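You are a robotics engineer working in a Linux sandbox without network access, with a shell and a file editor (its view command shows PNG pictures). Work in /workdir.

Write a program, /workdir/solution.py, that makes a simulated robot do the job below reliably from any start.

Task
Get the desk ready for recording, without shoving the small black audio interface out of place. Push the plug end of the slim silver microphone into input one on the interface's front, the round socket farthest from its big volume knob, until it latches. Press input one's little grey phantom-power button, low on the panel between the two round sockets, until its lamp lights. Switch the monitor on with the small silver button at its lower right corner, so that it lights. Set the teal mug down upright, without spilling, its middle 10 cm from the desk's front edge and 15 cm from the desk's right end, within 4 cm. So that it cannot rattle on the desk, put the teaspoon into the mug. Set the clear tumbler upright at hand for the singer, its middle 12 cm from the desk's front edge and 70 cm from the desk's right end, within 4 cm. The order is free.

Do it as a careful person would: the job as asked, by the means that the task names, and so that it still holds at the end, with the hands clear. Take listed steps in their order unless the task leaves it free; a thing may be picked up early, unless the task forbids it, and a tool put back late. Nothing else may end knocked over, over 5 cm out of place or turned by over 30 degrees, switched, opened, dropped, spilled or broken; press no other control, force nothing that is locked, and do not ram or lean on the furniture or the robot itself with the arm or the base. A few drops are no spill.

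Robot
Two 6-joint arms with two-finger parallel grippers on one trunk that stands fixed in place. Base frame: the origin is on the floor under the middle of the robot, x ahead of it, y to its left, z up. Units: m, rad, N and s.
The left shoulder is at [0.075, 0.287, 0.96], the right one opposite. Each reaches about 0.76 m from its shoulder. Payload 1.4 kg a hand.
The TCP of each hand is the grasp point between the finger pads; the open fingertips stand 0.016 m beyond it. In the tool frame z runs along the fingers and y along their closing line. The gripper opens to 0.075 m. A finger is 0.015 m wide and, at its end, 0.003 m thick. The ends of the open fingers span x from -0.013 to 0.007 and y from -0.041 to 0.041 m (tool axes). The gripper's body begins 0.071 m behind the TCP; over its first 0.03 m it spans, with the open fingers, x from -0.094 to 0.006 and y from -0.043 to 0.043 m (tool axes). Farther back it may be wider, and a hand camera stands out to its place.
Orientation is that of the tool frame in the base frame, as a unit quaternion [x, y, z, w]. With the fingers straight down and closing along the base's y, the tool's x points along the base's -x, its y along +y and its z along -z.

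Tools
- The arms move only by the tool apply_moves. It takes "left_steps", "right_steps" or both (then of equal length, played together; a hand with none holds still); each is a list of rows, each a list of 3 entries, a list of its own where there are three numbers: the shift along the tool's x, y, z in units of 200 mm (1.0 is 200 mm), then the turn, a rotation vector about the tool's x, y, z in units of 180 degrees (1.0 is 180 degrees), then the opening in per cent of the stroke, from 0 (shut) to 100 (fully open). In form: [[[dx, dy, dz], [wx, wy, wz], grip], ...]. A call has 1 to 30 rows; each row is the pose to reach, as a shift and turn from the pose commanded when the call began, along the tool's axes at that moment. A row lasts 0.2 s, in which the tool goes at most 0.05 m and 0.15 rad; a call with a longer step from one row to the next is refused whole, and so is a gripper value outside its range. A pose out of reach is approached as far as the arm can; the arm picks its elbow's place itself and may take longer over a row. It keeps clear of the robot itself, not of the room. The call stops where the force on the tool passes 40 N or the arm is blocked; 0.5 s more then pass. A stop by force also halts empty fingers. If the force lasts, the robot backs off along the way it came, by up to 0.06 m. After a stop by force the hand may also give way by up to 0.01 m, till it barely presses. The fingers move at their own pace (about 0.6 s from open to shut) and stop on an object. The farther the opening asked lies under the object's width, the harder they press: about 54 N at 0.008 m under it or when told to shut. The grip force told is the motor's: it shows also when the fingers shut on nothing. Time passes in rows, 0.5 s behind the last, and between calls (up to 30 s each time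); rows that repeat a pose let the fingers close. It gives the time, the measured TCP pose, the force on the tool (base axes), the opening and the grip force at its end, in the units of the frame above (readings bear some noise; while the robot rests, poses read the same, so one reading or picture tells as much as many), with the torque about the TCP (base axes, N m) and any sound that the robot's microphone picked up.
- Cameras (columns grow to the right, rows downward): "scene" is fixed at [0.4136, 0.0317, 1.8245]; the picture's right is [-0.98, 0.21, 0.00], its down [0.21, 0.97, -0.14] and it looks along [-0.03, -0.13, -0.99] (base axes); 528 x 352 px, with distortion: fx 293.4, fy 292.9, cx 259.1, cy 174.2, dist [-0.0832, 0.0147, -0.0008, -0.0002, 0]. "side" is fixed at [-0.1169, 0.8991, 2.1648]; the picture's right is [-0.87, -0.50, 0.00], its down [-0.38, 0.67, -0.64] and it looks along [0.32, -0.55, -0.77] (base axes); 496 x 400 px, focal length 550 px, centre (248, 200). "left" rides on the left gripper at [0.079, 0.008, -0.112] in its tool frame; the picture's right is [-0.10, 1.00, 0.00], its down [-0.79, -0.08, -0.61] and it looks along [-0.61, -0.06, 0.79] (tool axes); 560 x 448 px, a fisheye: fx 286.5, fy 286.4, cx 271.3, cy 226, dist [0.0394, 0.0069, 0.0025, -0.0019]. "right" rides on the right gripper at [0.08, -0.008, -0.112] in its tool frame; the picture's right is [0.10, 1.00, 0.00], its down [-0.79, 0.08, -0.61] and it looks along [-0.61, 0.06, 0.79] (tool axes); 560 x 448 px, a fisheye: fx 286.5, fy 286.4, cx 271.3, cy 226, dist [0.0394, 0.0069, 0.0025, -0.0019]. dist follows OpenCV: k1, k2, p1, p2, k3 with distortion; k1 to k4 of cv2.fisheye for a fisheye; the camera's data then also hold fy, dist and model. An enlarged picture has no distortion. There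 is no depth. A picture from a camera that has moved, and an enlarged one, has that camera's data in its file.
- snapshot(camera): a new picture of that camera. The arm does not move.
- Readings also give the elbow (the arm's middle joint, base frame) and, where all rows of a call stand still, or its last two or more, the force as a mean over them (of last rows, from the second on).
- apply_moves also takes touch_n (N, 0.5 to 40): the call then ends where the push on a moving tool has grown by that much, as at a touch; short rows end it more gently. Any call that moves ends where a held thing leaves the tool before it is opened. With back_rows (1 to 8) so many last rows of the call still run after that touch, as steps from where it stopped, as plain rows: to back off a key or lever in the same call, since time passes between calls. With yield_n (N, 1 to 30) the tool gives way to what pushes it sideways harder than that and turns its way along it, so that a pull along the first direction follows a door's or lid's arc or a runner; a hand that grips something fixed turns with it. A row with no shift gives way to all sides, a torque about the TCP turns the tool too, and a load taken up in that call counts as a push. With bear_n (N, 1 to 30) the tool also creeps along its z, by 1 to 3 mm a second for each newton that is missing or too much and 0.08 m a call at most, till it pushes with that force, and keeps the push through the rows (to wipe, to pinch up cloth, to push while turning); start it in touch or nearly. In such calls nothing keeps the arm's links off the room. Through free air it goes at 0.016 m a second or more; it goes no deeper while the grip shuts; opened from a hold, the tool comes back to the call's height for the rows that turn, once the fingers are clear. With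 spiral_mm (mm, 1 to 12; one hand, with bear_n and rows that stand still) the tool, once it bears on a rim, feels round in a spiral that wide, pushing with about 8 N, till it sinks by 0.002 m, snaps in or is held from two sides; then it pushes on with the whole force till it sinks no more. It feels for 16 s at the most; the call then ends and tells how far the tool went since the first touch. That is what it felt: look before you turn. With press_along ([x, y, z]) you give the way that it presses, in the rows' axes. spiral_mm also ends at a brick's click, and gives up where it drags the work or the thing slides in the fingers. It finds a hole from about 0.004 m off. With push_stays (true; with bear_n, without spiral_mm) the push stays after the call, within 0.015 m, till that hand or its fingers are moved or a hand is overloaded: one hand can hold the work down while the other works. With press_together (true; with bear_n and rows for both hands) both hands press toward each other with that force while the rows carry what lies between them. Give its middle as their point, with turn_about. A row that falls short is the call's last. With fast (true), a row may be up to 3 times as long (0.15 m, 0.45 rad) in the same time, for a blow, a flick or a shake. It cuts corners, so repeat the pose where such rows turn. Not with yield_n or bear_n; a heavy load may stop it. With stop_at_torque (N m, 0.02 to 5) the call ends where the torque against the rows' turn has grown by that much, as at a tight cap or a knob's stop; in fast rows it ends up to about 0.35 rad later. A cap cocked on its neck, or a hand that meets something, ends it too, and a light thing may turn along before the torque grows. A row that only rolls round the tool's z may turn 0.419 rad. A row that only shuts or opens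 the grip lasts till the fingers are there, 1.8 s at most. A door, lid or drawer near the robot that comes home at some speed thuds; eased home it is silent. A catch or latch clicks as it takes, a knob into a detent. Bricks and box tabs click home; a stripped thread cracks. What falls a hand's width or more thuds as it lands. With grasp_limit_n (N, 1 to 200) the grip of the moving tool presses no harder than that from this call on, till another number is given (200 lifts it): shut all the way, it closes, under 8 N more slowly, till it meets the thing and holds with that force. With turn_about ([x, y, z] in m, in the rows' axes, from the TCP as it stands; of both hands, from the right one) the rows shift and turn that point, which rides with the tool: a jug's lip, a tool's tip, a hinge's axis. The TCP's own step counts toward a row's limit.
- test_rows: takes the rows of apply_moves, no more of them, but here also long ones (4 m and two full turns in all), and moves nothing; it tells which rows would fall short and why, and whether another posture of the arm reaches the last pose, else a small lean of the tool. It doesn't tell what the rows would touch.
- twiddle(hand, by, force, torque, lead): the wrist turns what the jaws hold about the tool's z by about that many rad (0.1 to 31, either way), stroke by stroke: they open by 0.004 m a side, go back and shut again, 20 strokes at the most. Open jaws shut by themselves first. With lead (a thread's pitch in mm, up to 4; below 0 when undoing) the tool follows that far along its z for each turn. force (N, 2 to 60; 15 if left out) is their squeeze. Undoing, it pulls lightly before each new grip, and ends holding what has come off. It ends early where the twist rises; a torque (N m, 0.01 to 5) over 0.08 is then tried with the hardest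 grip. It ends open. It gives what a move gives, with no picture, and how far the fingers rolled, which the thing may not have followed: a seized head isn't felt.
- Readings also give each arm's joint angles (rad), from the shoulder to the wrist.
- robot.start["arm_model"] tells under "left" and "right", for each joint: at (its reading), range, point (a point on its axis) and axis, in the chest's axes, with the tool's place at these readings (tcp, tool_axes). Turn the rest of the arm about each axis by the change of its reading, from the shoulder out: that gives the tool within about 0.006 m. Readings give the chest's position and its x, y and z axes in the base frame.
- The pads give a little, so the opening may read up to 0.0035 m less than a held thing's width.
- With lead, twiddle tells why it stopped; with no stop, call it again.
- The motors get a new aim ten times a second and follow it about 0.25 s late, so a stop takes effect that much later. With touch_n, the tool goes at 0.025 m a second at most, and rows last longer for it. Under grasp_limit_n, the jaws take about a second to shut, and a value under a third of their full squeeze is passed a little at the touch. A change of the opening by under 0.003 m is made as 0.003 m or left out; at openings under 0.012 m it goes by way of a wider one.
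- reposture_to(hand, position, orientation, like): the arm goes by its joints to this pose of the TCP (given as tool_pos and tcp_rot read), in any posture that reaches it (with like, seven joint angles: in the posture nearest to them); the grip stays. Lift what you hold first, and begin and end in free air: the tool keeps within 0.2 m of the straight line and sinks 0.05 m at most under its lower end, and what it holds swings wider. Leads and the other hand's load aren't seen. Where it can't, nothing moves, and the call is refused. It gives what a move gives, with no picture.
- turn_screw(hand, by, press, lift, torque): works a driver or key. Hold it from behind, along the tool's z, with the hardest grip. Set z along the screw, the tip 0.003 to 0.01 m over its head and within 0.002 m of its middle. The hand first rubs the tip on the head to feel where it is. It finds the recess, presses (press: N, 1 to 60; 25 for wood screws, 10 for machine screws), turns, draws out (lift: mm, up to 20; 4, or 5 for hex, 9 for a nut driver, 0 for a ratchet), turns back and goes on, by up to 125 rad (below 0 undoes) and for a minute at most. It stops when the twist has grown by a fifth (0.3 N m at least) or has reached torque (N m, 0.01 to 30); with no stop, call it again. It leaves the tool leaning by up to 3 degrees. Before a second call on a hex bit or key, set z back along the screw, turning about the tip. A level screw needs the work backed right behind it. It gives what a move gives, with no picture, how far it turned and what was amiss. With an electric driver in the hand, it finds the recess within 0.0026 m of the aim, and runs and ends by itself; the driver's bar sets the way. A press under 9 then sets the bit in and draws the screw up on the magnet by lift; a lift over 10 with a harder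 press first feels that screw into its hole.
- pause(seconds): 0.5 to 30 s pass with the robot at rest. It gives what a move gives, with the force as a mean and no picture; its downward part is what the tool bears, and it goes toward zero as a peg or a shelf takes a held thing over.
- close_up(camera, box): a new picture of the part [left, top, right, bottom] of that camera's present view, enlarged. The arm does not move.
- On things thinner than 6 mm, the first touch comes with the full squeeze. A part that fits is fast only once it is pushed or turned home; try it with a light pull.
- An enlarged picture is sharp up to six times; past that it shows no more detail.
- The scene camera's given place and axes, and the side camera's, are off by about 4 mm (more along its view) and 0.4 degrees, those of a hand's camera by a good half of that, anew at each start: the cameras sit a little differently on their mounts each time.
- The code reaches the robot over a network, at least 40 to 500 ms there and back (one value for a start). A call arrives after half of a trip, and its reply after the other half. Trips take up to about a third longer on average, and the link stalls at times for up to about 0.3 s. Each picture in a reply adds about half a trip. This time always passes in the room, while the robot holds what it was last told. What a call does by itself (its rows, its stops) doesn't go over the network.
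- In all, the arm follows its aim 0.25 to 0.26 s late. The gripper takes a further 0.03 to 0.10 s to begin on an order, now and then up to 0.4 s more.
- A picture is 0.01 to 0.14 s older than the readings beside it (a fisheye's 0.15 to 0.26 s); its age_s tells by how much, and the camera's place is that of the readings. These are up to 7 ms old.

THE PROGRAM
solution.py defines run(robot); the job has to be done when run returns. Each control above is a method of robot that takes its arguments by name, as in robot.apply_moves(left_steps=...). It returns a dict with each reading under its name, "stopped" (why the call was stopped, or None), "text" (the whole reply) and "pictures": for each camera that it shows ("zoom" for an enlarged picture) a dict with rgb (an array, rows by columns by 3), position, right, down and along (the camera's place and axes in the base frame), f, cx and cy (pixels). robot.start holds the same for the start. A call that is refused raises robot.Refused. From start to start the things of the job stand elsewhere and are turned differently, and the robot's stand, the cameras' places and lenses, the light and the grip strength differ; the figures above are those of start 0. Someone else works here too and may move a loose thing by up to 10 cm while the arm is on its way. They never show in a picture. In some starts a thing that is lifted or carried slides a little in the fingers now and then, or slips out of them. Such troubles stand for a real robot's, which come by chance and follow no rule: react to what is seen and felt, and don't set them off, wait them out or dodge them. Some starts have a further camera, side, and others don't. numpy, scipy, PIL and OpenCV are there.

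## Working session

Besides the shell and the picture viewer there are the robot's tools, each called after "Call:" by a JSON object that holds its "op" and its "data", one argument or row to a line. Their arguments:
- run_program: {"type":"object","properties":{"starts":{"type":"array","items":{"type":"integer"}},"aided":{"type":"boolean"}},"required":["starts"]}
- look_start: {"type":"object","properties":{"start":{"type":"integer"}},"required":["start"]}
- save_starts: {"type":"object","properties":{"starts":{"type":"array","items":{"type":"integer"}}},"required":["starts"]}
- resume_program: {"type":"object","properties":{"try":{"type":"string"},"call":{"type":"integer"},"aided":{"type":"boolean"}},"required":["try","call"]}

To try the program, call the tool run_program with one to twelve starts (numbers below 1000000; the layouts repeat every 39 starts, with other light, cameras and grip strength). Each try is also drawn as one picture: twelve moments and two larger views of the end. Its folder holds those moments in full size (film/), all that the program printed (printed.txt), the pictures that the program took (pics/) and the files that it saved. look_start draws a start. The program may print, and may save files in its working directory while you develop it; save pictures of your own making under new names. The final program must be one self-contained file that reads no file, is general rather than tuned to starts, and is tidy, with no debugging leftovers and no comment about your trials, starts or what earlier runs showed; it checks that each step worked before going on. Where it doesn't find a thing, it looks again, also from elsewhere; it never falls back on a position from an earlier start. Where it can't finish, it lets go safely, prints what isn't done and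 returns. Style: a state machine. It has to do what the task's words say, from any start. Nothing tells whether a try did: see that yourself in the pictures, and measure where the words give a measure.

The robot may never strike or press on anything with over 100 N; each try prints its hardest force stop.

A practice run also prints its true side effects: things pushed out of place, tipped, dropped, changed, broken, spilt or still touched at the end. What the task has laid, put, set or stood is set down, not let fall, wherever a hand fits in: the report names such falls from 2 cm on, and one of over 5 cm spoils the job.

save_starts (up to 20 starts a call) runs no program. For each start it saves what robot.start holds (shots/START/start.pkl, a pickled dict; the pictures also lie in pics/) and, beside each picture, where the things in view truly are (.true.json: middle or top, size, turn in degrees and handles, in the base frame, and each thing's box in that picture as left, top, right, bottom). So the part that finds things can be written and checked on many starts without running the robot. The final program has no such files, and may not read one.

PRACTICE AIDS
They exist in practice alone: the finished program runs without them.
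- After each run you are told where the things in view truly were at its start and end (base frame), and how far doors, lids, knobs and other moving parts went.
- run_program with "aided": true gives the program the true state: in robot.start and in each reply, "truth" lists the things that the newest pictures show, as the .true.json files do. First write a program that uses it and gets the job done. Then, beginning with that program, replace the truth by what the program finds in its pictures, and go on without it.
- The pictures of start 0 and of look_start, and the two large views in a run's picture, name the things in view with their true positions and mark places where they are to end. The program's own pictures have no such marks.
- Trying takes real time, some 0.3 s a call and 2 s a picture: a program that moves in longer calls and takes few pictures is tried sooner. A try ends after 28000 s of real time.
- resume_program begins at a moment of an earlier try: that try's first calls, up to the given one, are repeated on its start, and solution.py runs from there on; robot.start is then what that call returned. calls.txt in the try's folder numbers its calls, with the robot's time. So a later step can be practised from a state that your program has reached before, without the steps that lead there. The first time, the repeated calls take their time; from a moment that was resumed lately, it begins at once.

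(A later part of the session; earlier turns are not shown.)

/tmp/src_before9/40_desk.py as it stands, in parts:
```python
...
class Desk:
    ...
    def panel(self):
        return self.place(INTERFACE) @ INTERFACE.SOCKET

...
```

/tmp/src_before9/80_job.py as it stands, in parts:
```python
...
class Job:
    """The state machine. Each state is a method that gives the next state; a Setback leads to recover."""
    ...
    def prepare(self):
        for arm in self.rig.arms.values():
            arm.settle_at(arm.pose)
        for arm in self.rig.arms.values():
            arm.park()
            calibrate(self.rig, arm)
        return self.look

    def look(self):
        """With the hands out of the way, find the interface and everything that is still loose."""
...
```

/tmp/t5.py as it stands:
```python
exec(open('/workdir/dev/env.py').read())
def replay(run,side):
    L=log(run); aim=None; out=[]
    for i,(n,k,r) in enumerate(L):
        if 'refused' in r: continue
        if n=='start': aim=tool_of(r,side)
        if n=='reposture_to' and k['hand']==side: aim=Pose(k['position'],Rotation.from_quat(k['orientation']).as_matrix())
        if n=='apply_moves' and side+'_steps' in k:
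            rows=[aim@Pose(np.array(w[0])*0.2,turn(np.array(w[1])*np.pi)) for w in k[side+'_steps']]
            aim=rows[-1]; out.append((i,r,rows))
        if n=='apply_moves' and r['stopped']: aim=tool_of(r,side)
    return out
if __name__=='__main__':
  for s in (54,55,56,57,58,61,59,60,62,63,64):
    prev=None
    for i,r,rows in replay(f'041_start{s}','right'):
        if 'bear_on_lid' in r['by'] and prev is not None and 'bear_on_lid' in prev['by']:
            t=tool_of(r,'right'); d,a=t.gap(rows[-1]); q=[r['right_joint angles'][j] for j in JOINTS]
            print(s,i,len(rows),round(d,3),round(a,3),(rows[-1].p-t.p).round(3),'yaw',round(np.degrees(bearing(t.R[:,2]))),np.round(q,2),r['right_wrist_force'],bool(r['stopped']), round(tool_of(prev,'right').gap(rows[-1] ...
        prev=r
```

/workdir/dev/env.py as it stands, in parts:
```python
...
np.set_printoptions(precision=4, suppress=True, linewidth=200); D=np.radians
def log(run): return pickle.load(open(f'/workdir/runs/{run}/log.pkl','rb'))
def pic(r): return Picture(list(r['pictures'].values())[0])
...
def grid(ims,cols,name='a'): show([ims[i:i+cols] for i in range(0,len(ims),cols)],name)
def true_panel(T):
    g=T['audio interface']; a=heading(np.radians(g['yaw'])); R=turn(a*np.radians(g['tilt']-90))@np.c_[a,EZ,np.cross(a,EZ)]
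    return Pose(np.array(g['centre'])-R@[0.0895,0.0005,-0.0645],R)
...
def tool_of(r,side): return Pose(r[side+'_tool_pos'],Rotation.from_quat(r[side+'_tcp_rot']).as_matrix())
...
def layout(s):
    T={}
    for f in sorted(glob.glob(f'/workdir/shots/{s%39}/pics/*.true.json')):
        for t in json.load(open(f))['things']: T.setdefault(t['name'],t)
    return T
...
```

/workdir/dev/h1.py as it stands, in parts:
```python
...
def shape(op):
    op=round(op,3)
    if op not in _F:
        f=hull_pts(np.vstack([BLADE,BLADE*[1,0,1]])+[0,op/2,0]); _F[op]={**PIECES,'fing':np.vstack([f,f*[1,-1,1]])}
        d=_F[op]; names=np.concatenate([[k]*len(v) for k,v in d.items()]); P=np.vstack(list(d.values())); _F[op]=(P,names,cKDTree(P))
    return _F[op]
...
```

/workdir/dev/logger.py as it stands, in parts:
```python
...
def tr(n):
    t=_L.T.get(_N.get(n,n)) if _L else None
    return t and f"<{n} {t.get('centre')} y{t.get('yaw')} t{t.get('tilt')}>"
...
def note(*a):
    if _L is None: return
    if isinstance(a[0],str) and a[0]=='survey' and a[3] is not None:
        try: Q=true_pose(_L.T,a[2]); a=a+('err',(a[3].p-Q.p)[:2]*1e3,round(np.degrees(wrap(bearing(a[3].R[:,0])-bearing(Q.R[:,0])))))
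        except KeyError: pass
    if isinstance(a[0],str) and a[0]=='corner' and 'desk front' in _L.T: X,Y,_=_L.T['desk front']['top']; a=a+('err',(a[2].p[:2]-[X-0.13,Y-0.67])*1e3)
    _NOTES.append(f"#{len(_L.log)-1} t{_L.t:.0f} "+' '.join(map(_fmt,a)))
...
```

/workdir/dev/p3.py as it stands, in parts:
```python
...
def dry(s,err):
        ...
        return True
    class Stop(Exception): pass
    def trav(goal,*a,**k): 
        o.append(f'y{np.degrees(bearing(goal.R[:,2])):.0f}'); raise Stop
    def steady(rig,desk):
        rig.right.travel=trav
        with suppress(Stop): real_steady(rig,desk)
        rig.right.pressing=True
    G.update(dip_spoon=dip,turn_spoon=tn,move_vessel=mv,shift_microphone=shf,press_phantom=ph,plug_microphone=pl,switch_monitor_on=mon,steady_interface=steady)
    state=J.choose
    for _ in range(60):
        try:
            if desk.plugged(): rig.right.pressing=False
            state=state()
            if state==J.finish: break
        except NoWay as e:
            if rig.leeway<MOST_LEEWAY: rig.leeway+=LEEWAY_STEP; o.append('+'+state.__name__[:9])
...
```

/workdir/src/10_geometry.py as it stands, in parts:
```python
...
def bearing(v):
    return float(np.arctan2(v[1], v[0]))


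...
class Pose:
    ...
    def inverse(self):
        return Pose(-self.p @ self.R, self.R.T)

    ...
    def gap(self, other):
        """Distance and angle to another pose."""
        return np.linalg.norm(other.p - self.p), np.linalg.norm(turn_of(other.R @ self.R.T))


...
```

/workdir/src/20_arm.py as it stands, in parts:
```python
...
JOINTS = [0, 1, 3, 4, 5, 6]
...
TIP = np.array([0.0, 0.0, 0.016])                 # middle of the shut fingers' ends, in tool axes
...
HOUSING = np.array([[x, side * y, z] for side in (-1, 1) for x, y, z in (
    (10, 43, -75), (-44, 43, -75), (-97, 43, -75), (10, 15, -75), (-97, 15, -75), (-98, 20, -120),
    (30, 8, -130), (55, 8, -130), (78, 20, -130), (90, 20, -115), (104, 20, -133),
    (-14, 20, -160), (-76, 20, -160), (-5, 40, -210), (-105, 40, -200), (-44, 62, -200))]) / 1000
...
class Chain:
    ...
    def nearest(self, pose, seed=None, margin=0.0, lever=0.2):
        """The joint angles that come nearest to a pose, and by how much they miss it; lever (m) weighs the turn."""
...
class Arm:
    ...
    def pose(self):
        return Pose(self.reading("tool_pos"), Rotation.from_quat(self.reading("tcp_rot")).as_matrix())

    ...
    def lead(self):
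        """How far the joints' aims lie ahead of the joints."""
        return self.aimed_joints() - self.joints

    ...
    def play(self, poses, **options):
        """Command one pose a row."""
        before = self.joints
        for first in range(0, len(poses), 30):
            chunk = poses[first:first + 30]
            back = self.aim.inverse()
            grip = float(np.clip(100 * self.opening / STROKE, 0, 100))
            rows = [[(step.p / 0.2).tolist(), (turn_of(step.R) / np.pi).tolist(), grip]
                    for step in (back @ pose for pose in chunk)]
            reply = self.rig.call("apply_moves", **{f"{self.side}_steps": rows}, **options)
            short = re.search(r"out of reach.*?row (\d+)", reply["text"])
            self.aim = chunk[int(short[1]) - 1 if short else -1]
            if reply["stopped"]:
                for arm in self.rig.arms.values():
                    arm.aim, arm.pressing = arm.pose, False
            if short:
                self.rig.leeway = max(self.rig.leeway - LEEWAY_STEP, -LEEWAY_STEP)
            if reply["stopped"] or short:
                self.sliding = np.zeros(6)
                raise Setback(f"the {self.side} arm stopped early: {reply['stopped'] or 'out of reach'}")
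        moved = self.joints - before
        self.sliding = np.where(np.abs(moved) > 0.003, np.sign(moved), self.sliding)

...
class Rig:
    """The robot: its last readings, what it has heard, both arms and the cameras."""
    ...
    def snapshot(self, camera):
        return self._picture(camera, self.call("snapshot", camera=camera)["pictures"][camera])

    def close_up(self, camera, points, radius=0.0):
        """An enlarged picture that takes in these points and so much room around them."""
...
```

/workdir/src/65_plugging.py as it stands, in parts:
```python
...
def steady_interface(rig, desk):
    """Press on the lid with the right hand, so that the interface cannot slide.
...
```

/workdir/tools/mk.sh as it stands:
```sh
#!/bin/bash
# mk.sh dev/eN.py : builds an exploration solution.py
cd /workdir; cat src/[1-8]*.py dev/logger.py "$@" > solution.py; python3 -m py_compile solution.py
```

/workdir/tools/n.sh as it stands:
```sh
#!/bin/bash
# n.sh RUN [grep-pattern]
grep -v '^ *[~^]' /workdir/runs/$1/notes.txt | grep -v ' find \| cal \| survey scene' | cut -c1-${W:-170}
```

```bash
cd /workdir && cat > /tmp/t8.py <<'E'
exec(open('/tmp/t5.py').read().split("if __name__")[0])
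import os,re
out=[]
for run in sorted(os.listdir('runs')):
    if not os.path.exists(f'runs/{run}/log.pkl') or run[:3] not in ('036','037','041','046'): continue
    L=log(run)
    class Rb: start=L[0][2]
    arm=Rig(Rb).right; ch=arm.chain; ch.low[2]=0
    prev=None; best=None; nstop=0; prevrows=None
    for i,r,rows in replay(run,'right'):
        if 'bear_on_lid' in r['by'] or 'steady_interface' in r['by']:
            ref=prev if r['stopped'] else r
            t=tool_of(ref,'right'); q=np.array(ref['right_joint angles'])[JOINTS]; q=ch.nearest(t,q)[0]
            qa=ch.nearest(rows[-1],q)[0]; d,a=t.gap(rows[-1])
            row=(run,i,bool(r['stopped']),len(rows),re.findall(r'row (\d+)',r['stopped'] or ''),round(d,3),round(a,3),(qa-q).round(3),qa.round(2),r.get('right_mean force'))
            if r['stopped']:
                nstop+=1
                if nstop in(1,2,5): out.append(row)
            elif best is None or d>best[5]: best=row
        prev=r
    if best: out.append(best)
for o in sorted(out,key=lambda o:o[5]): print(*o)
E
python3 /tmp/t8.py | tail -48 | cut -c1-190
```

```text
036_start1 107 False 9 [] 0.075 0.204 [-0.001  0.081  0.043  0.053  0.128 -0.03 ] [ 0.28  1.09  1.28  0.58  0.94 -0.37] [-3.64, -0.11, 12.24]
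041_start60 135 False 12 [] 0.075 0.217 [-0.002  0.075  0.044  0.083  0.108 -0.027] [ 0.38  0.95  1.54  0.38  1.02 -0.23] [-0.03, 0.26, 12.44]
037_start47 107 False 12 [] 0.077 0.203 [-0.005  0.084  0.045  0.053  0.113 -0.024] [ 0.26  1.12  1.21  0.6   0.98 -0.37] [-0.96, 0.8, 12.87]
041_start55 122 False 12 [] 0.078 0.215 [-0.005  0.084  0.043  0.064  0.123 -0.026] [ 0.27  1.1   1.26  0.55  0.98 -0.36] [2.2, 1.36, 12.52]
046_start68 108 False 8 [] 0.078 0.219 [-0.003  0.084  0.036  0.067  0.135 -0.027] [ 0.26  1.12  1.22  0.58  0.97 -0.37] [-0.5, 0.62, 12.48]
046_start71 186 False 8 [] 0.079 0.226 [-0.002  0.081  0.044  0.094  0.087 -0.023] [ 0.39  0.97  1.5   0.39  1.02 -0.23] [-1.14, 0.0, 12.16]
037_start46 106 False 12 [] 0.083 0.225 [-0.003  0.092  0.037  0.089  0.09  -0.022] [ 0.36  1.13  1.18  0.57  1.01 -0.26] [-2.69, -0.16, 12.4]
046_start66 110 False 8 [] 0.083 0.229 [-0.003  0.086  0.042  0.09   0.102 -0.025] [ 0.36  1.13  1.22  0.53  1.01 -0.25] [-0.13, 0.68, 12.18]
041_start61 263 False 15 [] 0.084 0.237 [-0.023  0.087  0.017  0.128  0.054 -0.011] [0.41 1.22 1.02 0.49 1.12 0.1 ] [-0.38, 0.86, 11.79]
036_start10 293 False 9 [] 0.085 0.246 [-0.001  0.082  0.048  0.113  0.082 -0.022] [ 0.51  0.97  1.55  0.28  1.05 -0.1 ] [-0.64, 0.14, 12.18]
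041_start53 231 False 13 [] 0.085 0.243 [-0.002  0.08   0.05   0.103  0.095 -0.021] [ 0.49  1.02  1.43  0.37  1.07 -0.11] [-3.03, -0.72, 12.33]
037_start52 141 False 13 [] 0.087 0.243 [-0.003  0.088  0.044  0.098  0.103 -0.019] [ 0.36  1.18  1.1   0.6   1.01 -0.25] [-2.76, 0.55, 12.26]
036_start9 228 False 5 [] 0.088 0.262 [ 0.003  0.089  0.043  0.124  0.093 -0.018] [ 0.41  0.99  1.55  0.32  0.99 -0.23] [-2.57, -1.06, 13.19]
037_start49 199 False 13 [] 0.088 0.253 [-0.     0.084  0.049  0.114  0.091 -0.02 ] [ 0.47  1.03  1.41  0.37  1.06 -0.13] [-2.56, -0.32, 12.32]
046_start100 171 False 8 [] 0.088 0.236 [-0.002  0.073  0.046  0.118  0.062 -0.022] [0.43 1.2  1.12 0.3  1.16 0.19] [-0.71, 0.11, 9.77]
046_start92 172 False 9 [] 0.088 0.249 [-0.004  0.086  0.046  0.112  0.092 -0.024] [ 0.49  1.02  1.44  0.34  1.07 -0.11] [-2.13, -0.19, 12.55]
046_start100 124 True 8 ['8'] 0.09 0.259 [-0.023  0.09   0.021  0.146  0.038 -0.006] [0.43 1.19 1.11 0.39 1.17 0.19] [1.92, 2.59, 12.23]
046_start96 146 False 8 [] 0.09 0.242 [-0.001  0.075  0.042  0.125  0.057 -0.019] [0.43 1.22 1.09 0.31 1.16 0.19] [2.07, 0.73, 9.33]
041_start57 224 True 15 ['15'] 0.091 0.234 [-0.008  0.098  0.04   0.089  0.036  0.005] [0.42 1.23 1.02 0.47 1.13 0.1 ] [-2.99, -0.38, 12.19]
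046_start65 109 False 9 [] 0.091 0.245 [-0.002  0.089  0.049  0.091  0.12  -0.027] [ 0.24  1.22  1.08  0.54  1.   -0.18] [-0.73, 0.82, 12.28]
046_start100 188 True 10 ['10'] 0.092 0.238 [-0.007  0.086  0.05   0.104  0.026 -0.01 ] [0.42 1.19 1.12 0.38 1.16 0.19] [-2.98, -0.12, 12.24]
037_start51 106 False 14 [] 0.094 0.252 [-0.008  0.094  0.048  0.096  0.12  -0.032] [ 0.25  1.21  1.09  0.53  1.01 -0.16] [0.49, 1.04, 13.07]
046_start96 164 True 8 ['8'] 0.095 0.256 [-0.006  0.083  0.048  0.126  0.04  -0.012] [0.43 1.21 1.11 0.38 1.17 0.19] [-2.96, -0.21, 12.13]
041_start64 163 False 14 [] 0.096 0.258 [-0.003  0.095  0.048  0.104  0.112 -0.029] [ 0.26  1.23  1.05  0.54  1.01 -0.16] [-0.28, 0.78, 13.25]
046_start136 175 False 8 [] 0.096 0.249 [-0.003  0.072  0.058  0.121  0.055 -0.02 ] [0.32 1.26 1.05 0.26 1.18 0.27] [-4.97, -0.67, 9.87]
046_start69 104 False 9 [] 0.096 0.253 [-0.004  0.099  0.043  0.098  0.114 -0.03 ] [ 0.47  1.22  1.04  0.53  1.08 -0.04] [-1.49, 0.0, 13.0]
041_start56 105 False 14 [] 0.097 0.262 [-0.003  0.096  0.047  0.109  0.108 -0.026] [ 0.24  1.21  1.09  0.49  1.03 -0.08] [0.42, 0.89, 12.21]
041_start61 122 True 16 ['16'] 0.097 0.249 [-0.002  0.096  0.047  0.111  0.018 -0.013] [0.43 1.19 1.12 0.38 1.16 0.18] [-0.55, 0.94, 11.95]
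041_start54 104 False 15 [] 0.098 0.272 [-0.004  0.095  0.04   0.124  0.119 -0.033] [0.34 1.21 1.1  0.46 1.07 0.02] [1.12, 1.11, 12.8]
041_start63 143 False 14 [] 0.099 0.263 [-0.003  0.091  0.056  0.101  0.123 -0.03 ] [ 0.33  1.27  1.01  0.52  1.04 -0.09] [-4.05, -0.8, 12.74]
041_start58 121 True 17 ['17'] 0.101 0.271 [-0.013  0.09   0.054  0.124  0.013  0.005] [0.34 1.23 1.08 0.36 1.2  0.27] [0.3, 1.12, 12.54]
041_start62 106 False 15 [] 0.101 0.273 [-0.005  0.09   0.054  0.124  0.095 -0.028] [0.35 1.22 1.09 0.45 1.09 0.03] [1.37, 0.92, 12.42]
046_start136 127 True 9 ['9'] 0.102 0.286 [-0.007  0.088  0.042  0.155  0.041 -0.007] [0.33 1.23 1.08 0.34 1.2  0.27] [-2.49, 0.2, 12.46]
046_start136 197 True 8 ['8'] 0.103 0.283 [-0.008  0.093  0.04   0.15   0.042 -0.009] [0.32 1.24 1.08 0.34 1.19 0.26] [-0.22, 1.26, 12.23]
046_start67 109 False 10 [] 0.104 0.281 [-0.003  0.097  0.048  0.126  0.12  -0.034] [0.32 1.26 1.05 0.47 1.07 0.01] [-1.03, 0.28, 13.09]
037_start45 137 False 15 [] 0.105 0.286 [-0.006  0.094  0.054  0.134  0.096 -0.026] [0.34 1.23 1.07 0.45 1.08 0.02] [-3.87, -0.44, 12.98]
036_start11 136 False 11 [] 0.113 0.294 [ 0.001  0.106  0.052  0.135  0.102 -0.035] [0.34 1.28 1.01 0.42 1.1  0.18] [1.16, -0.14, 13.68]
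046_start89 185 False 8 [] 0.116 0.306 [-0.006  0.096  0.049  0.158  0.086 -0.035] [0.36 1.25 1.06 0.3  1.26 0.36] [-1.72, 0.03, 11.67]
041_start57 145 True 15 ['15'] 0.118 0.303 [ 0.014  0.108  0.065  0.133  0.064 -0.021] [0.42 1.28 1.01 0.46 1.13 0.1 ] [3.5, 2.45, 11.0]
046_start100 108 True 8 ['8'] 0.118 0.312 [ 0.     0.101  0.061  0.153  0.066 -0.028] [0.44 1.23 1.12 0.34 1.18 0.19] [-4.8, -1.02, 12.7]
046_start96 231 True 8 ['8'] 0.118 0.326 [ 0.004  0.101  0.051  0.174  0.078 -0.026] [0.43 1.24 1.12 0.35 1.18 0.19] [-2.93, -0.26, 11.95]
041_start57 167 True 15 ['15'] 0.119 0.3 [ 0.017  0.106  0.071  0.127  0.065 -0.026] [0.42 1.27 1.03 0.43 1.13 0.1 ] [-0.57, 0.81, 12.15]
046_start96 147 True 8 ['8'] 0.119 0.322 [ 0.002  0.102  0.057  0.165  0.072 -0.025] [0.43 1.25 1.1  0.35 1.17 0.19] [-1.96, 0.31, 12.33]
041_start61 183 True 15 ['15'] 0.12 0.304 [ 0.013  0.112  0.066  0.13   0.061 -0.024] [0.42 1.28 1.01 0.46 1.13 0.1 ] [-4.12, -0.77, 12.89]
046_start136 110 True 8 ['8'] 0.123 0.33 [ 0.001  0.101  0.059  0.173  0.066 -0.026] [0.33 1.28 1.06 0.33 1.2  0.26] [-0.01, 1.06, 12.16]
041_start61 107 True 16 ['16'] 0.125 0.323 [ 0.013  0.112  0.064  0.151  0.054 -0.022] [0.44 1.24 1.11 0.35 1.18 0.19] [-0.77, 0.56, 12.58]
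041_start58 186 True 16 ['16'] 0.128 0.334 [ 0.011  0.12   0.051  0.169  0.054 -0.024] [0.34 1.3  1.05 0.35 1.16 0.19] [-3.4, -1.24, 13.56]
041_start58 107 True 17 ['17'] 0.135 0.352 [ 0.012  0.115  0.064  0.177  0.042 -0.02 ] [0.34 1.28 1.07 0.33 1.2  0.27] [-1.65, 0.45, 12.33]
```

```bash
cd /workdir && cat > /tmp/t9.py <<'E'
exec(open('/tmp/t5.py').read().split("if __name__")[0])
import os,re
out=[]
for run in sorted(os.listdir('runs')):
    if not os.path.exists(f'runs/{run}/log.pkl') or run[:3] not in ('036','037','041','046'): continue
    s=int(run.split('start')[1]); P=true_panel(layout(s)); first=None; last=None
    for i,r,rows in replay(run,'right'):
        if 'bear_on_lid' in r['by']:
            last=(i,r)
            if r['stopped']: break
        elif last: break
    if last is None: continue
    i,r=last; t=tool_of(r,'right'); H=P.inverse()(t(HOUSING))*1e3; k=np.argsort(H[:,1])[:2]
    out.append((bool(r['stopped']),run,s%39,'yaw',round(np.degrees(bearing(t.R[:,2]))),'pitch',round(np.degrees(np.arccos(-t.R[2,2]))),'tip',(P.inverse()(t(TIP))*1e3).round(0),[(int(j),H[j].round(0)) for j in k],t(HOUSING)[:,0].max().round(3)-layout(s)['desk front']['top'][0]))
for o in sorted(out,key=lambda o:o[4]): print(*o)
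E
python3 /tmp/t9.py | cut -c1-190 | head -24; ls runs/046_start100/film
```

```text
False 046_start89 11 yaw 50 pitch 52 tip [ 20.  27. -44.] [(10, array([102.,  22., 119.])), (9, array([94., 23., 98.]))] 0.19300000000000006
True 041_start58 19 yaw 53 pitch 54 tip [ 26.  22. -50.] [(10, array([121.,   9., 106.])), (9, array([112.,  11.,  85.]))] 0.20100000000000007
True 046_start136 19 yaw 53 pitch 54 tip [ 30.  22. -49.] [(10, array([125.,  10., 107.])), (9, array([115.,  12.,  86.]))] 0.20100000000000007
True 041_start61 22 yaw 62 pitch 52 tip [ 26.  24. -51.] [(10, array([145.,  19.,  88.])), (9, array([133.,  20.,  69.]))] 0.21700000000000003
True 046_start100 22 yaw 62 pitch 52 tip [ 25.  24. -49.] [(10, array([145.,  19.,  89.])), (9, array([132.,  19.,  70.]))] 0.21600000000000003
True 046_start96 18 yaw 62 pitch 53 tip [ 28.  22. -55.] [(10, array([147.,  15.,  84.])), (9, array([134.,  16.,  65.]))] 0.22000000000000003
False 036_start11 11 yaw 64 pitch 51 tip [ 21.  20. -19.] [(9, array([124.,  22., 104.])), (10, array([136.,  22., 123.]))] 0.18900000000000006
True 041_start57 18 yaw 66 pitch 51 tip [ 31.  22. -49.] [(10, array([161.,  21.,  80.])), (9, array([146.,  21.,  62.]))] 0.22100000000000003
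False 037_start45 6 yaw 67 pitch 49 tip [ 32.  19. -54.] [(9, array([146.,  25.,  58.])), (10, array([160.,  25.,  76.]))] 0.22800000000000004
False 041_start56 17 yaw 67 pitch 49 tip [ 37.  22. -62.] [(9, array([152.,  27.,  50.])), (10, array([166.,  28.,  68.]))] 0.23700000000000004
False 041_start62 23 yaw 67 pitch 48 tip [ 26.  17. -48.] [(9, array([141.,  25.,  64.])), (10, array([155.,  26.,  82.]))] 0.22300000000000003
False 046_start67 28 yaw 69 pitch 49 tip [ 33.  12. -53.] [(9, array([139.,  20.,  66.])), (10, array([152.,  21.,  85.]))] 0.22900000000000004
False 041_start54 15 yaw 70 pitch 49 tip [ 30.  20. -40.] [(9, array([147.,  28.,  69.])), (10, array([161.,  30.,  87.]))] 0.22000000000000003
False 041_start64 25 yaw 71 pitch 49 tip [ 27.  17. -55.] [(9, array([151.,  25.,  48.])), (10, array([166.,  26.,  64.]))] 0.23300000000000004
False 037_start51 12 yaw 72 pitch 48 tip [ 29.  16. -47.] [(9, array([152.,  25.,  55.])), (10, array([168.,  26.,  72.]))] 0.22700000000000004
False 046_start65 26 yaw 72 pitch 49 tip [ 36.  16. -49.] [(9, array([160.,  24.,  52.])), (10, array([175.,  25.,  69.]))] 0.23000000000000004
False 041_start63 24 yaw 73 pitch 49 tip [ 36.  10. -44.] [(9, array([161.,  19.,  56.])), (10, array([176.,  20.,  72.]))] 0.22600000000000003
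False 046_start69 30 yaw 78 pitch 47 tip [ 23.  24. -49.] [(9, array([155.,  39.,  41.])), (10, array([172.,  41.,  57.]))] 0.237
False 037_start49 10 yaw 79 pitch 46 tip [ 46.  18. -60.] [(9, array([182.,  34.,  23.])), (10, array([199.,  36.,  37.]))] 0.24699999999999994
False 037_start52 13 yaw 79 pitch 46 tip [ 36.  21. -60.] [(9, array([172.,  38.,  22.])), (10, array([190.,  40.,  36.]))] 0.248
False 041_start53 14 yaw 79 pitch 45 tip [ 37.  15. -46.] [(9, array([173.,  35.,  37.])), (10, array([190.,  38.,  51.]))] 0.23399999999999993
False 046_start71 32 yaw 79 pitch 45 tip [ 43.  21. -60.] [(9, array([179.,  40.,  23.])), (10, array([196.,  42.,  38.]))] 0.24699999999999994
False 046_start92 14 yaw 79 pitch 46 tip [ 37.  16. -50.] [(9, array([174.,  33.,  32.])), (10, array([192.,  35.,  47.]))] 0.23699999999999993
False 037_start46 7 yaw 80 pitch 45 tip [ 37.  18. -48.] [(9, array([165.,  39.,  45.])), (10, array([182.,  42.,  61.]))] 0.237
00_0s.png
01_46s.png
02_70s.png
03_116s.png
04_151s.png
05_213s.png
06_268s.png
07_382s.png
08_473s.png
09_661s.png
10_787s.png
11_884s.png
```

```bash
cd /workdir && for s in 100 136 96; do grep 'stopped in' runs/046_start$s/notes.txt | grep -v SETB | cut -d' ' -f1-2 | tr '\n' ' '; echo; ls runs/046_start$s/film | tr '\n' ' '; echo; done; python3 -c "
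import cv2
print(cv2.imread('runs/046_start100/film/05_213s.png').shape)"; cat tools/mont.py
```

```text
#108 t172 #124 t205 #148 t246 #172 t287 #188 t319 #207 t354 #232 t396 #258 t439 #283 t480 #309 t523 #335 t566 #361 t609 #387 t652 #412 t694 #437 t735 #463 t778 
00_0s.png 01_46s.png 02_70s.png 03_116s.png 04_151s.png 05_213s.png 06_268s.png 07_382s.png 08_473s.png 09_661s.png 10_787s.png 11_884s.png 
#110 t186 #127 t221 #151 t264 #176 t308 #197 t348 #225 t395 #252 t442 #279 t489 #306 t535 #333 t582 #360 t629 #387 t676 #414 t722 #441 t768 #468 t815 #495 t862 
00_0s.png 01_34s.png 02_71s.png 03_113s.png 04_162s.png 05_230s.png 06_320s.png 07_439s.png 08_604s.png 09_709s.png 10_835s.png 11_965s.png 
#147 t214 #164 t246 #189 t286 #206 t319 #231 t360 #247 t391 #262 t421 #279 t453 #305 t494 #331 t535 #357 t576 #383 t617 #409 t658 #435 t700 #461 t741 #488 t783 
00_0s.png 01_39s.png 02_63s.png 03_106s.png 04_156s.png 05_222s.png 06_281s.png 07_388s.png 08_543s.png 09_708s.png 10_792s.png 11_890s.png 
(400, 640, 3)
import sys,cv2,numpy as np,os
# mont.py out cols size files...
out,cols,size=sys.argv[1],int(sys.argv[2]),int(sys.argv[3]); ims=[]
for f in sys.argv[4:]:
    im=cv2.imread(f); s=size/max(im.shape[:2]); im=cv2.resize(im,None,fx=s,fy=s,interpolation=cv2.INTER_AREA if s<1 else cv2.INTER_CUBIC)
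    cv2.putText(im,f.split('/')[1][:14]+' '+os.path.basename(f)[:-4] if f.count('/')>1 else f,(3,12),0,0.4,(0,255,255),1); ims.append(im)
H=max(i.shape[0] for i in ims);W=max(i.shape[1] for i in ims)
while len(ims)%cols: ims.append(np.zeros((H,W,3),np.uint8))
ims=[cv2.copyMakeBorder(i,0,H-i.shape[0],0,W-i.shape[1],0) for i in ims]
cv2.imwrite(out,np.vstack([np.hstack(ims[i:i+cols]) for i in range(0,len(ims),cols)]))
```

```bash
cd /workdir && cat > dev/h2.py <<'E'
def main(robot):
    J=Job(robot); J.prepare(); J.look(); rig,desk=J.rig,J.desk; arm=rig.right
    G=globals(); real=bear_on_lid
    G['bear_on_lid']=lambda *a: None
    steady_interface(rig,desk); panel=desk.panel()
    def pics():
        for cam in ('scene','side'):
            if cam in robot.start['pictures']: rig.close_up(cam,panel([0.1,0,0.03]),0.16)
        rig.snapshot('right')
    pics()
    for f in (3,6,8,9,10,11,12,13):
        try: real(arm,panel,f)
        except Setback as e: note('SETBACK',e); break
        note('f',f,arm.pose.gap(arm.aim),arm.lead(),rig.reply['right_mean force'],rig.reply['right_moment'],tr('box'))
        if f in(6,9,11): pics()
    pics()
E
tools/mk.sh dev/h2.py
```

```text
(no output)
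```

Call:
{"op": "run_program", "data": {
  "starts": [136,100],
  "aided": true
}}

```text
start 136: the program ran to its end; ended at 67 s after 47 calls; force stops 0; side effects: interface is still touched; picture: runs/047_start136/film.png
truly, at the start (base frame, m): audio interface middle [0.655, -0.057, 0.761], turned -84.0 degrees; mug middle [0.477, -0.313, 0.775], turned 1.0 degrees; desk front top [0.485, 0.25, 0.728], turned -90.0 degrees; teaspoon middle [0.471, -0.093, 0.735], turned -113.0 degrees; tumbler middle [0.594, 0.249, 0.774], turned -151.0 degrees; condenser microphone middle [0.432, 0.2, 0.738], turned -90.0 degrees; input one gain knob middle [0.58, 0.003, 0.78], turned to 0.0 degrees (shut 0.0, open 270.0); input two gain knob middle [0.584, -0.04, 0.781], turned to 0.0 degrees (shut 0.0, open 270.0); monitor mix knob middle [0.587, -0.059, 0.78], turned to 135.0 degrees (shut 0.0, open 270.0)
truly, at the end (base frame, m): audio interface middle [0.654, -0.056, 0.762], turned -84.0 degrees; input one phantom power button middle [0.581, 0.004, 0.757], slid to -0.0 (shut 0.0, open 0.002); mug middle [0.477, -0.313, 0.775], turned 1.0 degrees; desk front top [0.485, 0.25, 0.728], turned -90.0 degrees; teaspoon middle [0.471, -0.093, 0.735], turned -113.0 degrees; tumbler middle [0.594, 0.249, 0.774], turned -151.0 degrees; input two release tab middle [0.582, -0.017, 0.784], turned to -0.0 degrees (shut 0.0, open 30.0); input one gain knob middle [0.578, 0.004, 0.775], turned to 0.0 degrees (shut 0.0, open 270.0); input one release tab middle [0.577, 0.026, 0.782], turned to -0.0 degrees (shut 0.0, open 30.0); input two gain knob middle [0.582, -0.038, 0.777], turned to 0.0 degrees (shut 0.0, open 270.0); input two phantom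 power button middle [0.585, -0.039, 0.759], slid to -0.0 (shut 0.0, open 0.002); monitor mix knob middle [0.584, -0.057, 0.777], turned to 135.0 degrees (shut 0.0, open 270.0); main volume knob middle [0.59, -0.128, 0.775], turned to 45.0 degrees (shut 0.0, open 270.0); headphone volume knob middle [0.595, -0.157, 0.783], turned to 0.0 degrees (shut 0.0, open 270.0); headphone plug middle [0.601, -0.157, 0.755], turned -84.0 degrees; memory card middle [0.646, 0.182, 0.729], turned -78.0 degrees
truly, parts that move: input one gain knob turns from 0 (shut) to 270 (open) degrees: 0 at the start, 0 to 0 on the way, 0 at the end; input two gain knob turns from 0 (shut) to 270 (open) degrees: 0 at the start, 0 to 0 on the way, 0 at the end; monitor mix knob turns from 0 (shut) to 270 (open) degrees: 135 at the start, 135 to 135 on the way, 135 at the end; monitor power button slides from 0 (shut) to 2 (open) mm: -0 at the start, -0 to -0 on the way, -0 at the end; input one phantom power button slides from 0 (shut) to 2 (open) mm: -0 at the start, -0 to -0 on the way, -0 at the end; main volume knob turns from 0 (shut) to 270 (open) degrees: 45 at the start, 45 to 45 on the way, 45 at the end; headphone volume knob turns from 0 (shut) to 270 (open) degrees: 0 at the start, 0 to 0 on the way, 0 at the end; right speaker power switch turns from -11 (shut) to 11 (open) degrees: -11 at the start, -11 to -11 on the way, -11 at the end

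start 100: the program ran to its end; ended at 66 s after 55 calls; force stops 0; side effects: interface is still touched; picture: runs/047_start100/film.png
truly, at the start (base frame, m): audio interface middle [0.605, -0.007, 0.761], turned -84.0 degrees; mug middle [0.499, -0.276, 0.775], turned 90.0 degrees; desk front top [0.435, 0.3, 0.728], turned -90.0 degrees; teaspoon middle [0.372, -0.058, 0.735], turned -91.0 degrees; tumbler middle [0.47, 0.391, 0.774], turned 17.0 degrees; condenser microphone middle [0.382, 0.25, 0.738], turned -90.0 degrees; input one gain knob middle [0.53, 0.053, 0.78], turned to 0.0 degrees (shut 0.0, open 270.0); main volume knob middle [0.542, -0.079, 0.776], turned to 45.0 degrees (shut 0.0, open 270.0); monitor mix knob middle [0.537, -0.008, 0.78], turned to 135.0 degrees (shut 0.0, open 270.0); input two gain knob middle [0.534, 0.01, 0.781], turned to 0.0 degrees (shut 0.0, open 270.0); headphone plug middle [0.552, -0.108, 0.755], turned -84.0 degrees; memory card middle [0.596, 0.232, 0.729], turned -78.0 degrees
truly, at the end (base frame, m): audio interface middle [0.601, -0.004, 0.763], turned -84.0 degrees; input one phantom power button middle [0.529, 0.055, 0.75], slid to -0.0 (shut 0.0, open 0.002); mug middle [0.499, -0.276, 0.775], turned 90.0 degrees; desk front top [0.435, 0.3, 0.728], turned -90.0 degrees; teaspoon middle [0.372, -0.058, 0.735], turned -91.0 degrees; tumbler middle [0.47, 0.391, 0.774], turned 17.0 degrees; input one release tab middle [0.523, 0.078, 0.773], turned to -0.0 degrees (shut 0.0, open 30.0); input one gain knob middle [0.524, 0.056, 0.768], turned to 0.0 degrees (shut 0.0, open 270.0); input two release tab middle [0.528, 0.035, 0.778], turned to -0.0 degrees (shut 0.0, open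 30.0); input two gain knob middle [0.529, 0.014, 0.772], turned to 0.0 degrees (shut 0.0, open 270.0); input two phantom power button middle [0.533, 0.012, 0.754], slid to -0.0 (shut 0.0, open 0.002); monitor mix knob middle [0.531, -0.005, 0.773], turned to 135.0 degrees (shut 0.0, open 270.0); main volume knob middle [0.537, -0.076, 0.774], turned to 45.0 degrees (shut 0.0, open 270.0); memory card middle [0.596, 0.232, 0.729], turned -78.0 degrees; headphone volume knob middle [0.54, -0.104, 0.784], turned to 0.0 degrees (shut 0.0, open 270.0); headphone plug middle [0.549, -0.106, 0.757], turned -84.0 degrees
truly, parts that move: input one gain knob turns from 0 (shut) to 270 (open) degrees: 0 at the start, 0 to 0 on the way, 0 at the end; main volume knob turns from 0 (shut) to 270 (open) degrees: 45 at the start, 45 to 45 on the way, 45 at the end; monitor mix knob turns from 0 (shut) to 270 (open) degrees: 135 at the start, 135 to 135 on the way, 135 at the end; input two gain knob turns from 0 (shut) to 270 (open) degrees: 0 at the start, 0 to 0 on the way, 0 at the end; monitor power button slides from 0 (shut) to 2 (open) mm: -0 at the start, -0 to -0 on the way, -0 at the end; right speaker power switch turns from -11 (shut) to 11 (open) degrees: -11 at the start, -11 to -11 on the way, -11 at the end; enter key slides from 0 (shut) to 2 (open) mm: -0 at the start, -0 to -0 on the way, -0 at the end; keypad equals key slides from 0 (shut) to 2 (open) mm: -0 at the start, -0 to -0 on the way, -0 at the end
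```

```bash
cd /workdir && for s in 136 100; do W=220 tools/n.sh 047_start$s | sed -n '/touch/,$p'; done; python3 - <<'E'
exec(open('dev/env.py').read())
ims=[]
for run in ('047_start136','047_start100'):
    L=log(run); P=[(k['camera'],pic(r)) for n,k,r in L if 'pics' in r.get('by',[])]
    n=len(P)//5 if len(P)%5==0 else 2
    for c,p in P[-n:]:
        im=p.rgb; ims.append(cv2.resize(im,(int(400*im.shape[1]/im.shape[0]),400)))
grid(ims,3)
E
```

```text
#34 t54 touch [5.1 1.8 8.1]
#34 t54 hold [5.1 1.8 8.1] <box [0.655, -0.057, 0.761] y-84.0 t81>
#37 t54 give 0.0258 12.8
#38 t57 f 3 (np.float64(0.03583407998662701), np.float64(0.08941845375296109)) [ 0.001 0.031 0.018 0.041 0.012 -0.004] [-4.69, -0.88, 4.43] [-0.02, -0.04, -0.03] <box [0.654, -0.056, 0.761] y-84.0 t83>
#38 t57 give 0.0258 12.8
#39 t60 f 6 (np.float64(0.06228138279205195), np.float64(0.16407515279039958)) [-0.001 0.055 0.021 0.09  0.028 -0.013] [-0.96, -0.27, 6.98] [-0.03, -0.03, -0.01] <box [0.65, -0.054, 0.763] y-85.0 t90>
#42 t60 give 0.0256 12.9
#43 t63 f 8 (np.float64(0.08403594591194319), np.float64(0.22777284941527143)) [-0.003 0.07  0.032 0.127 0.046 -0.018] [0.38, 0.61, 8.14] [0.06, -0.09, -0.02] <box [0.65, -0.054, 0.763] y-85.0 t90>
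#43 t63 give 0.0256 12.9
#44 t65   !  stopped in row 4 (right hand): the arm was blocked (hand on something outside); the commanded pose is now the measured one ['glide', 'aim_joints', 'lean', 'bear_on_lid']
#44 t65 SETBACK the right arm stopped early: stopped in row 4 (right hand): the arm was blocked (hand on something outside); the commanded pose is now the measured one
#47 t65 end real 126 cpu 9.82
#33 t50 touch [ 4.3 1.8 10.7]
#33 t50 hold [ 4.3 1.8 10.7] <box [0.605, -0.007, 0.761] y-84.0 t81>
#36 t50 give 0.0237 13.9
#37 t53 f 3 (np.float64(0.031273238044365416), np.float64(0.07615328621180908)) [ 0.002 0.035 0.006 0.037 0.009 -0.007] [-1.35, -0.69, 3.02] [0.02, 0.0, -0.04] <box [0.604, -0.006, 0.762] y-84.0 t83>
#37 t53 give 0.0237 13.9
#38 t55 f 6 (np.float64(0.054118317170935154), np.float64(0.1446410489282627)) [ 0.   0.05  0.019 0.077 0.031 -0.013] [-4.31, -1.54, 6.49] [0.03, -0.11, -0.01] <box [0.6, -0.003, 0.763] y-85.0 t90>
#41 t55 give 0.0235 14
#42 t57 f 8 (np.float64(0.07478199975495982), np.float64(0.19770123529665684)) [-0.001 0.071 0.026 0.102 0.046 -0.017] [-3.1, -1.16, 8.58] [0.05, -0.04, -0.02] <box [0.6, -0.004, 0.763] y-85.0 t90>
#42 t57 give 0.0234 14.1
#43 t59 f 9 (np.float64(0.08435921767195434), np.float64(0.22616308289605244)) [-0.001 0.074 0.036 0.118 0.054 -0.022] [-3.11, -0.97, 9.39] [0.06, -0.12, -0.03] <box [0.6, -0.004, 0.763] y-85.0 t90>
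#46 t59 give 0.0234 14.1
#47 t61 f 10 (np.float64(0.09344824709220494), np.float64(0.2531499830430914)) [-0.003 0.085 0.033 0.138 0.063 -0.026] [-1.5, -0.43, 9.74] [0.07, -0.12, -0.04] <box [0.6, -0.003, 0.763] y-85.0 t90>
#47 t61 give 0.0235 14
#48 t63 f 11 (np.float64(0.10168512923176934), np.float64(0.27338781174534466)) [-0.003 0.089 0.043 0.145 0.066 -0.028] [-0.6, 0.01, 11.17] [0.05, -0.01, -0.06] <box [0.6, -0.004, 0.763] y-85.0 t90>
#51 t63 give 0.0235 14
#52 t65   !  stopped in row 4 (right hand): the arm was blocked (hand on something outside); the commanded pose is now the measured one ['glide', 'aim_joints', 'lean', 'bear_on_lid']
#52 t65 SETBACK the right arm stopped early: stopped in row 4 (right hand): the arm was blocked (hand on something outside); the commanded pose is now the measured one
#55 t65 end real 134 cpu 10.2
```

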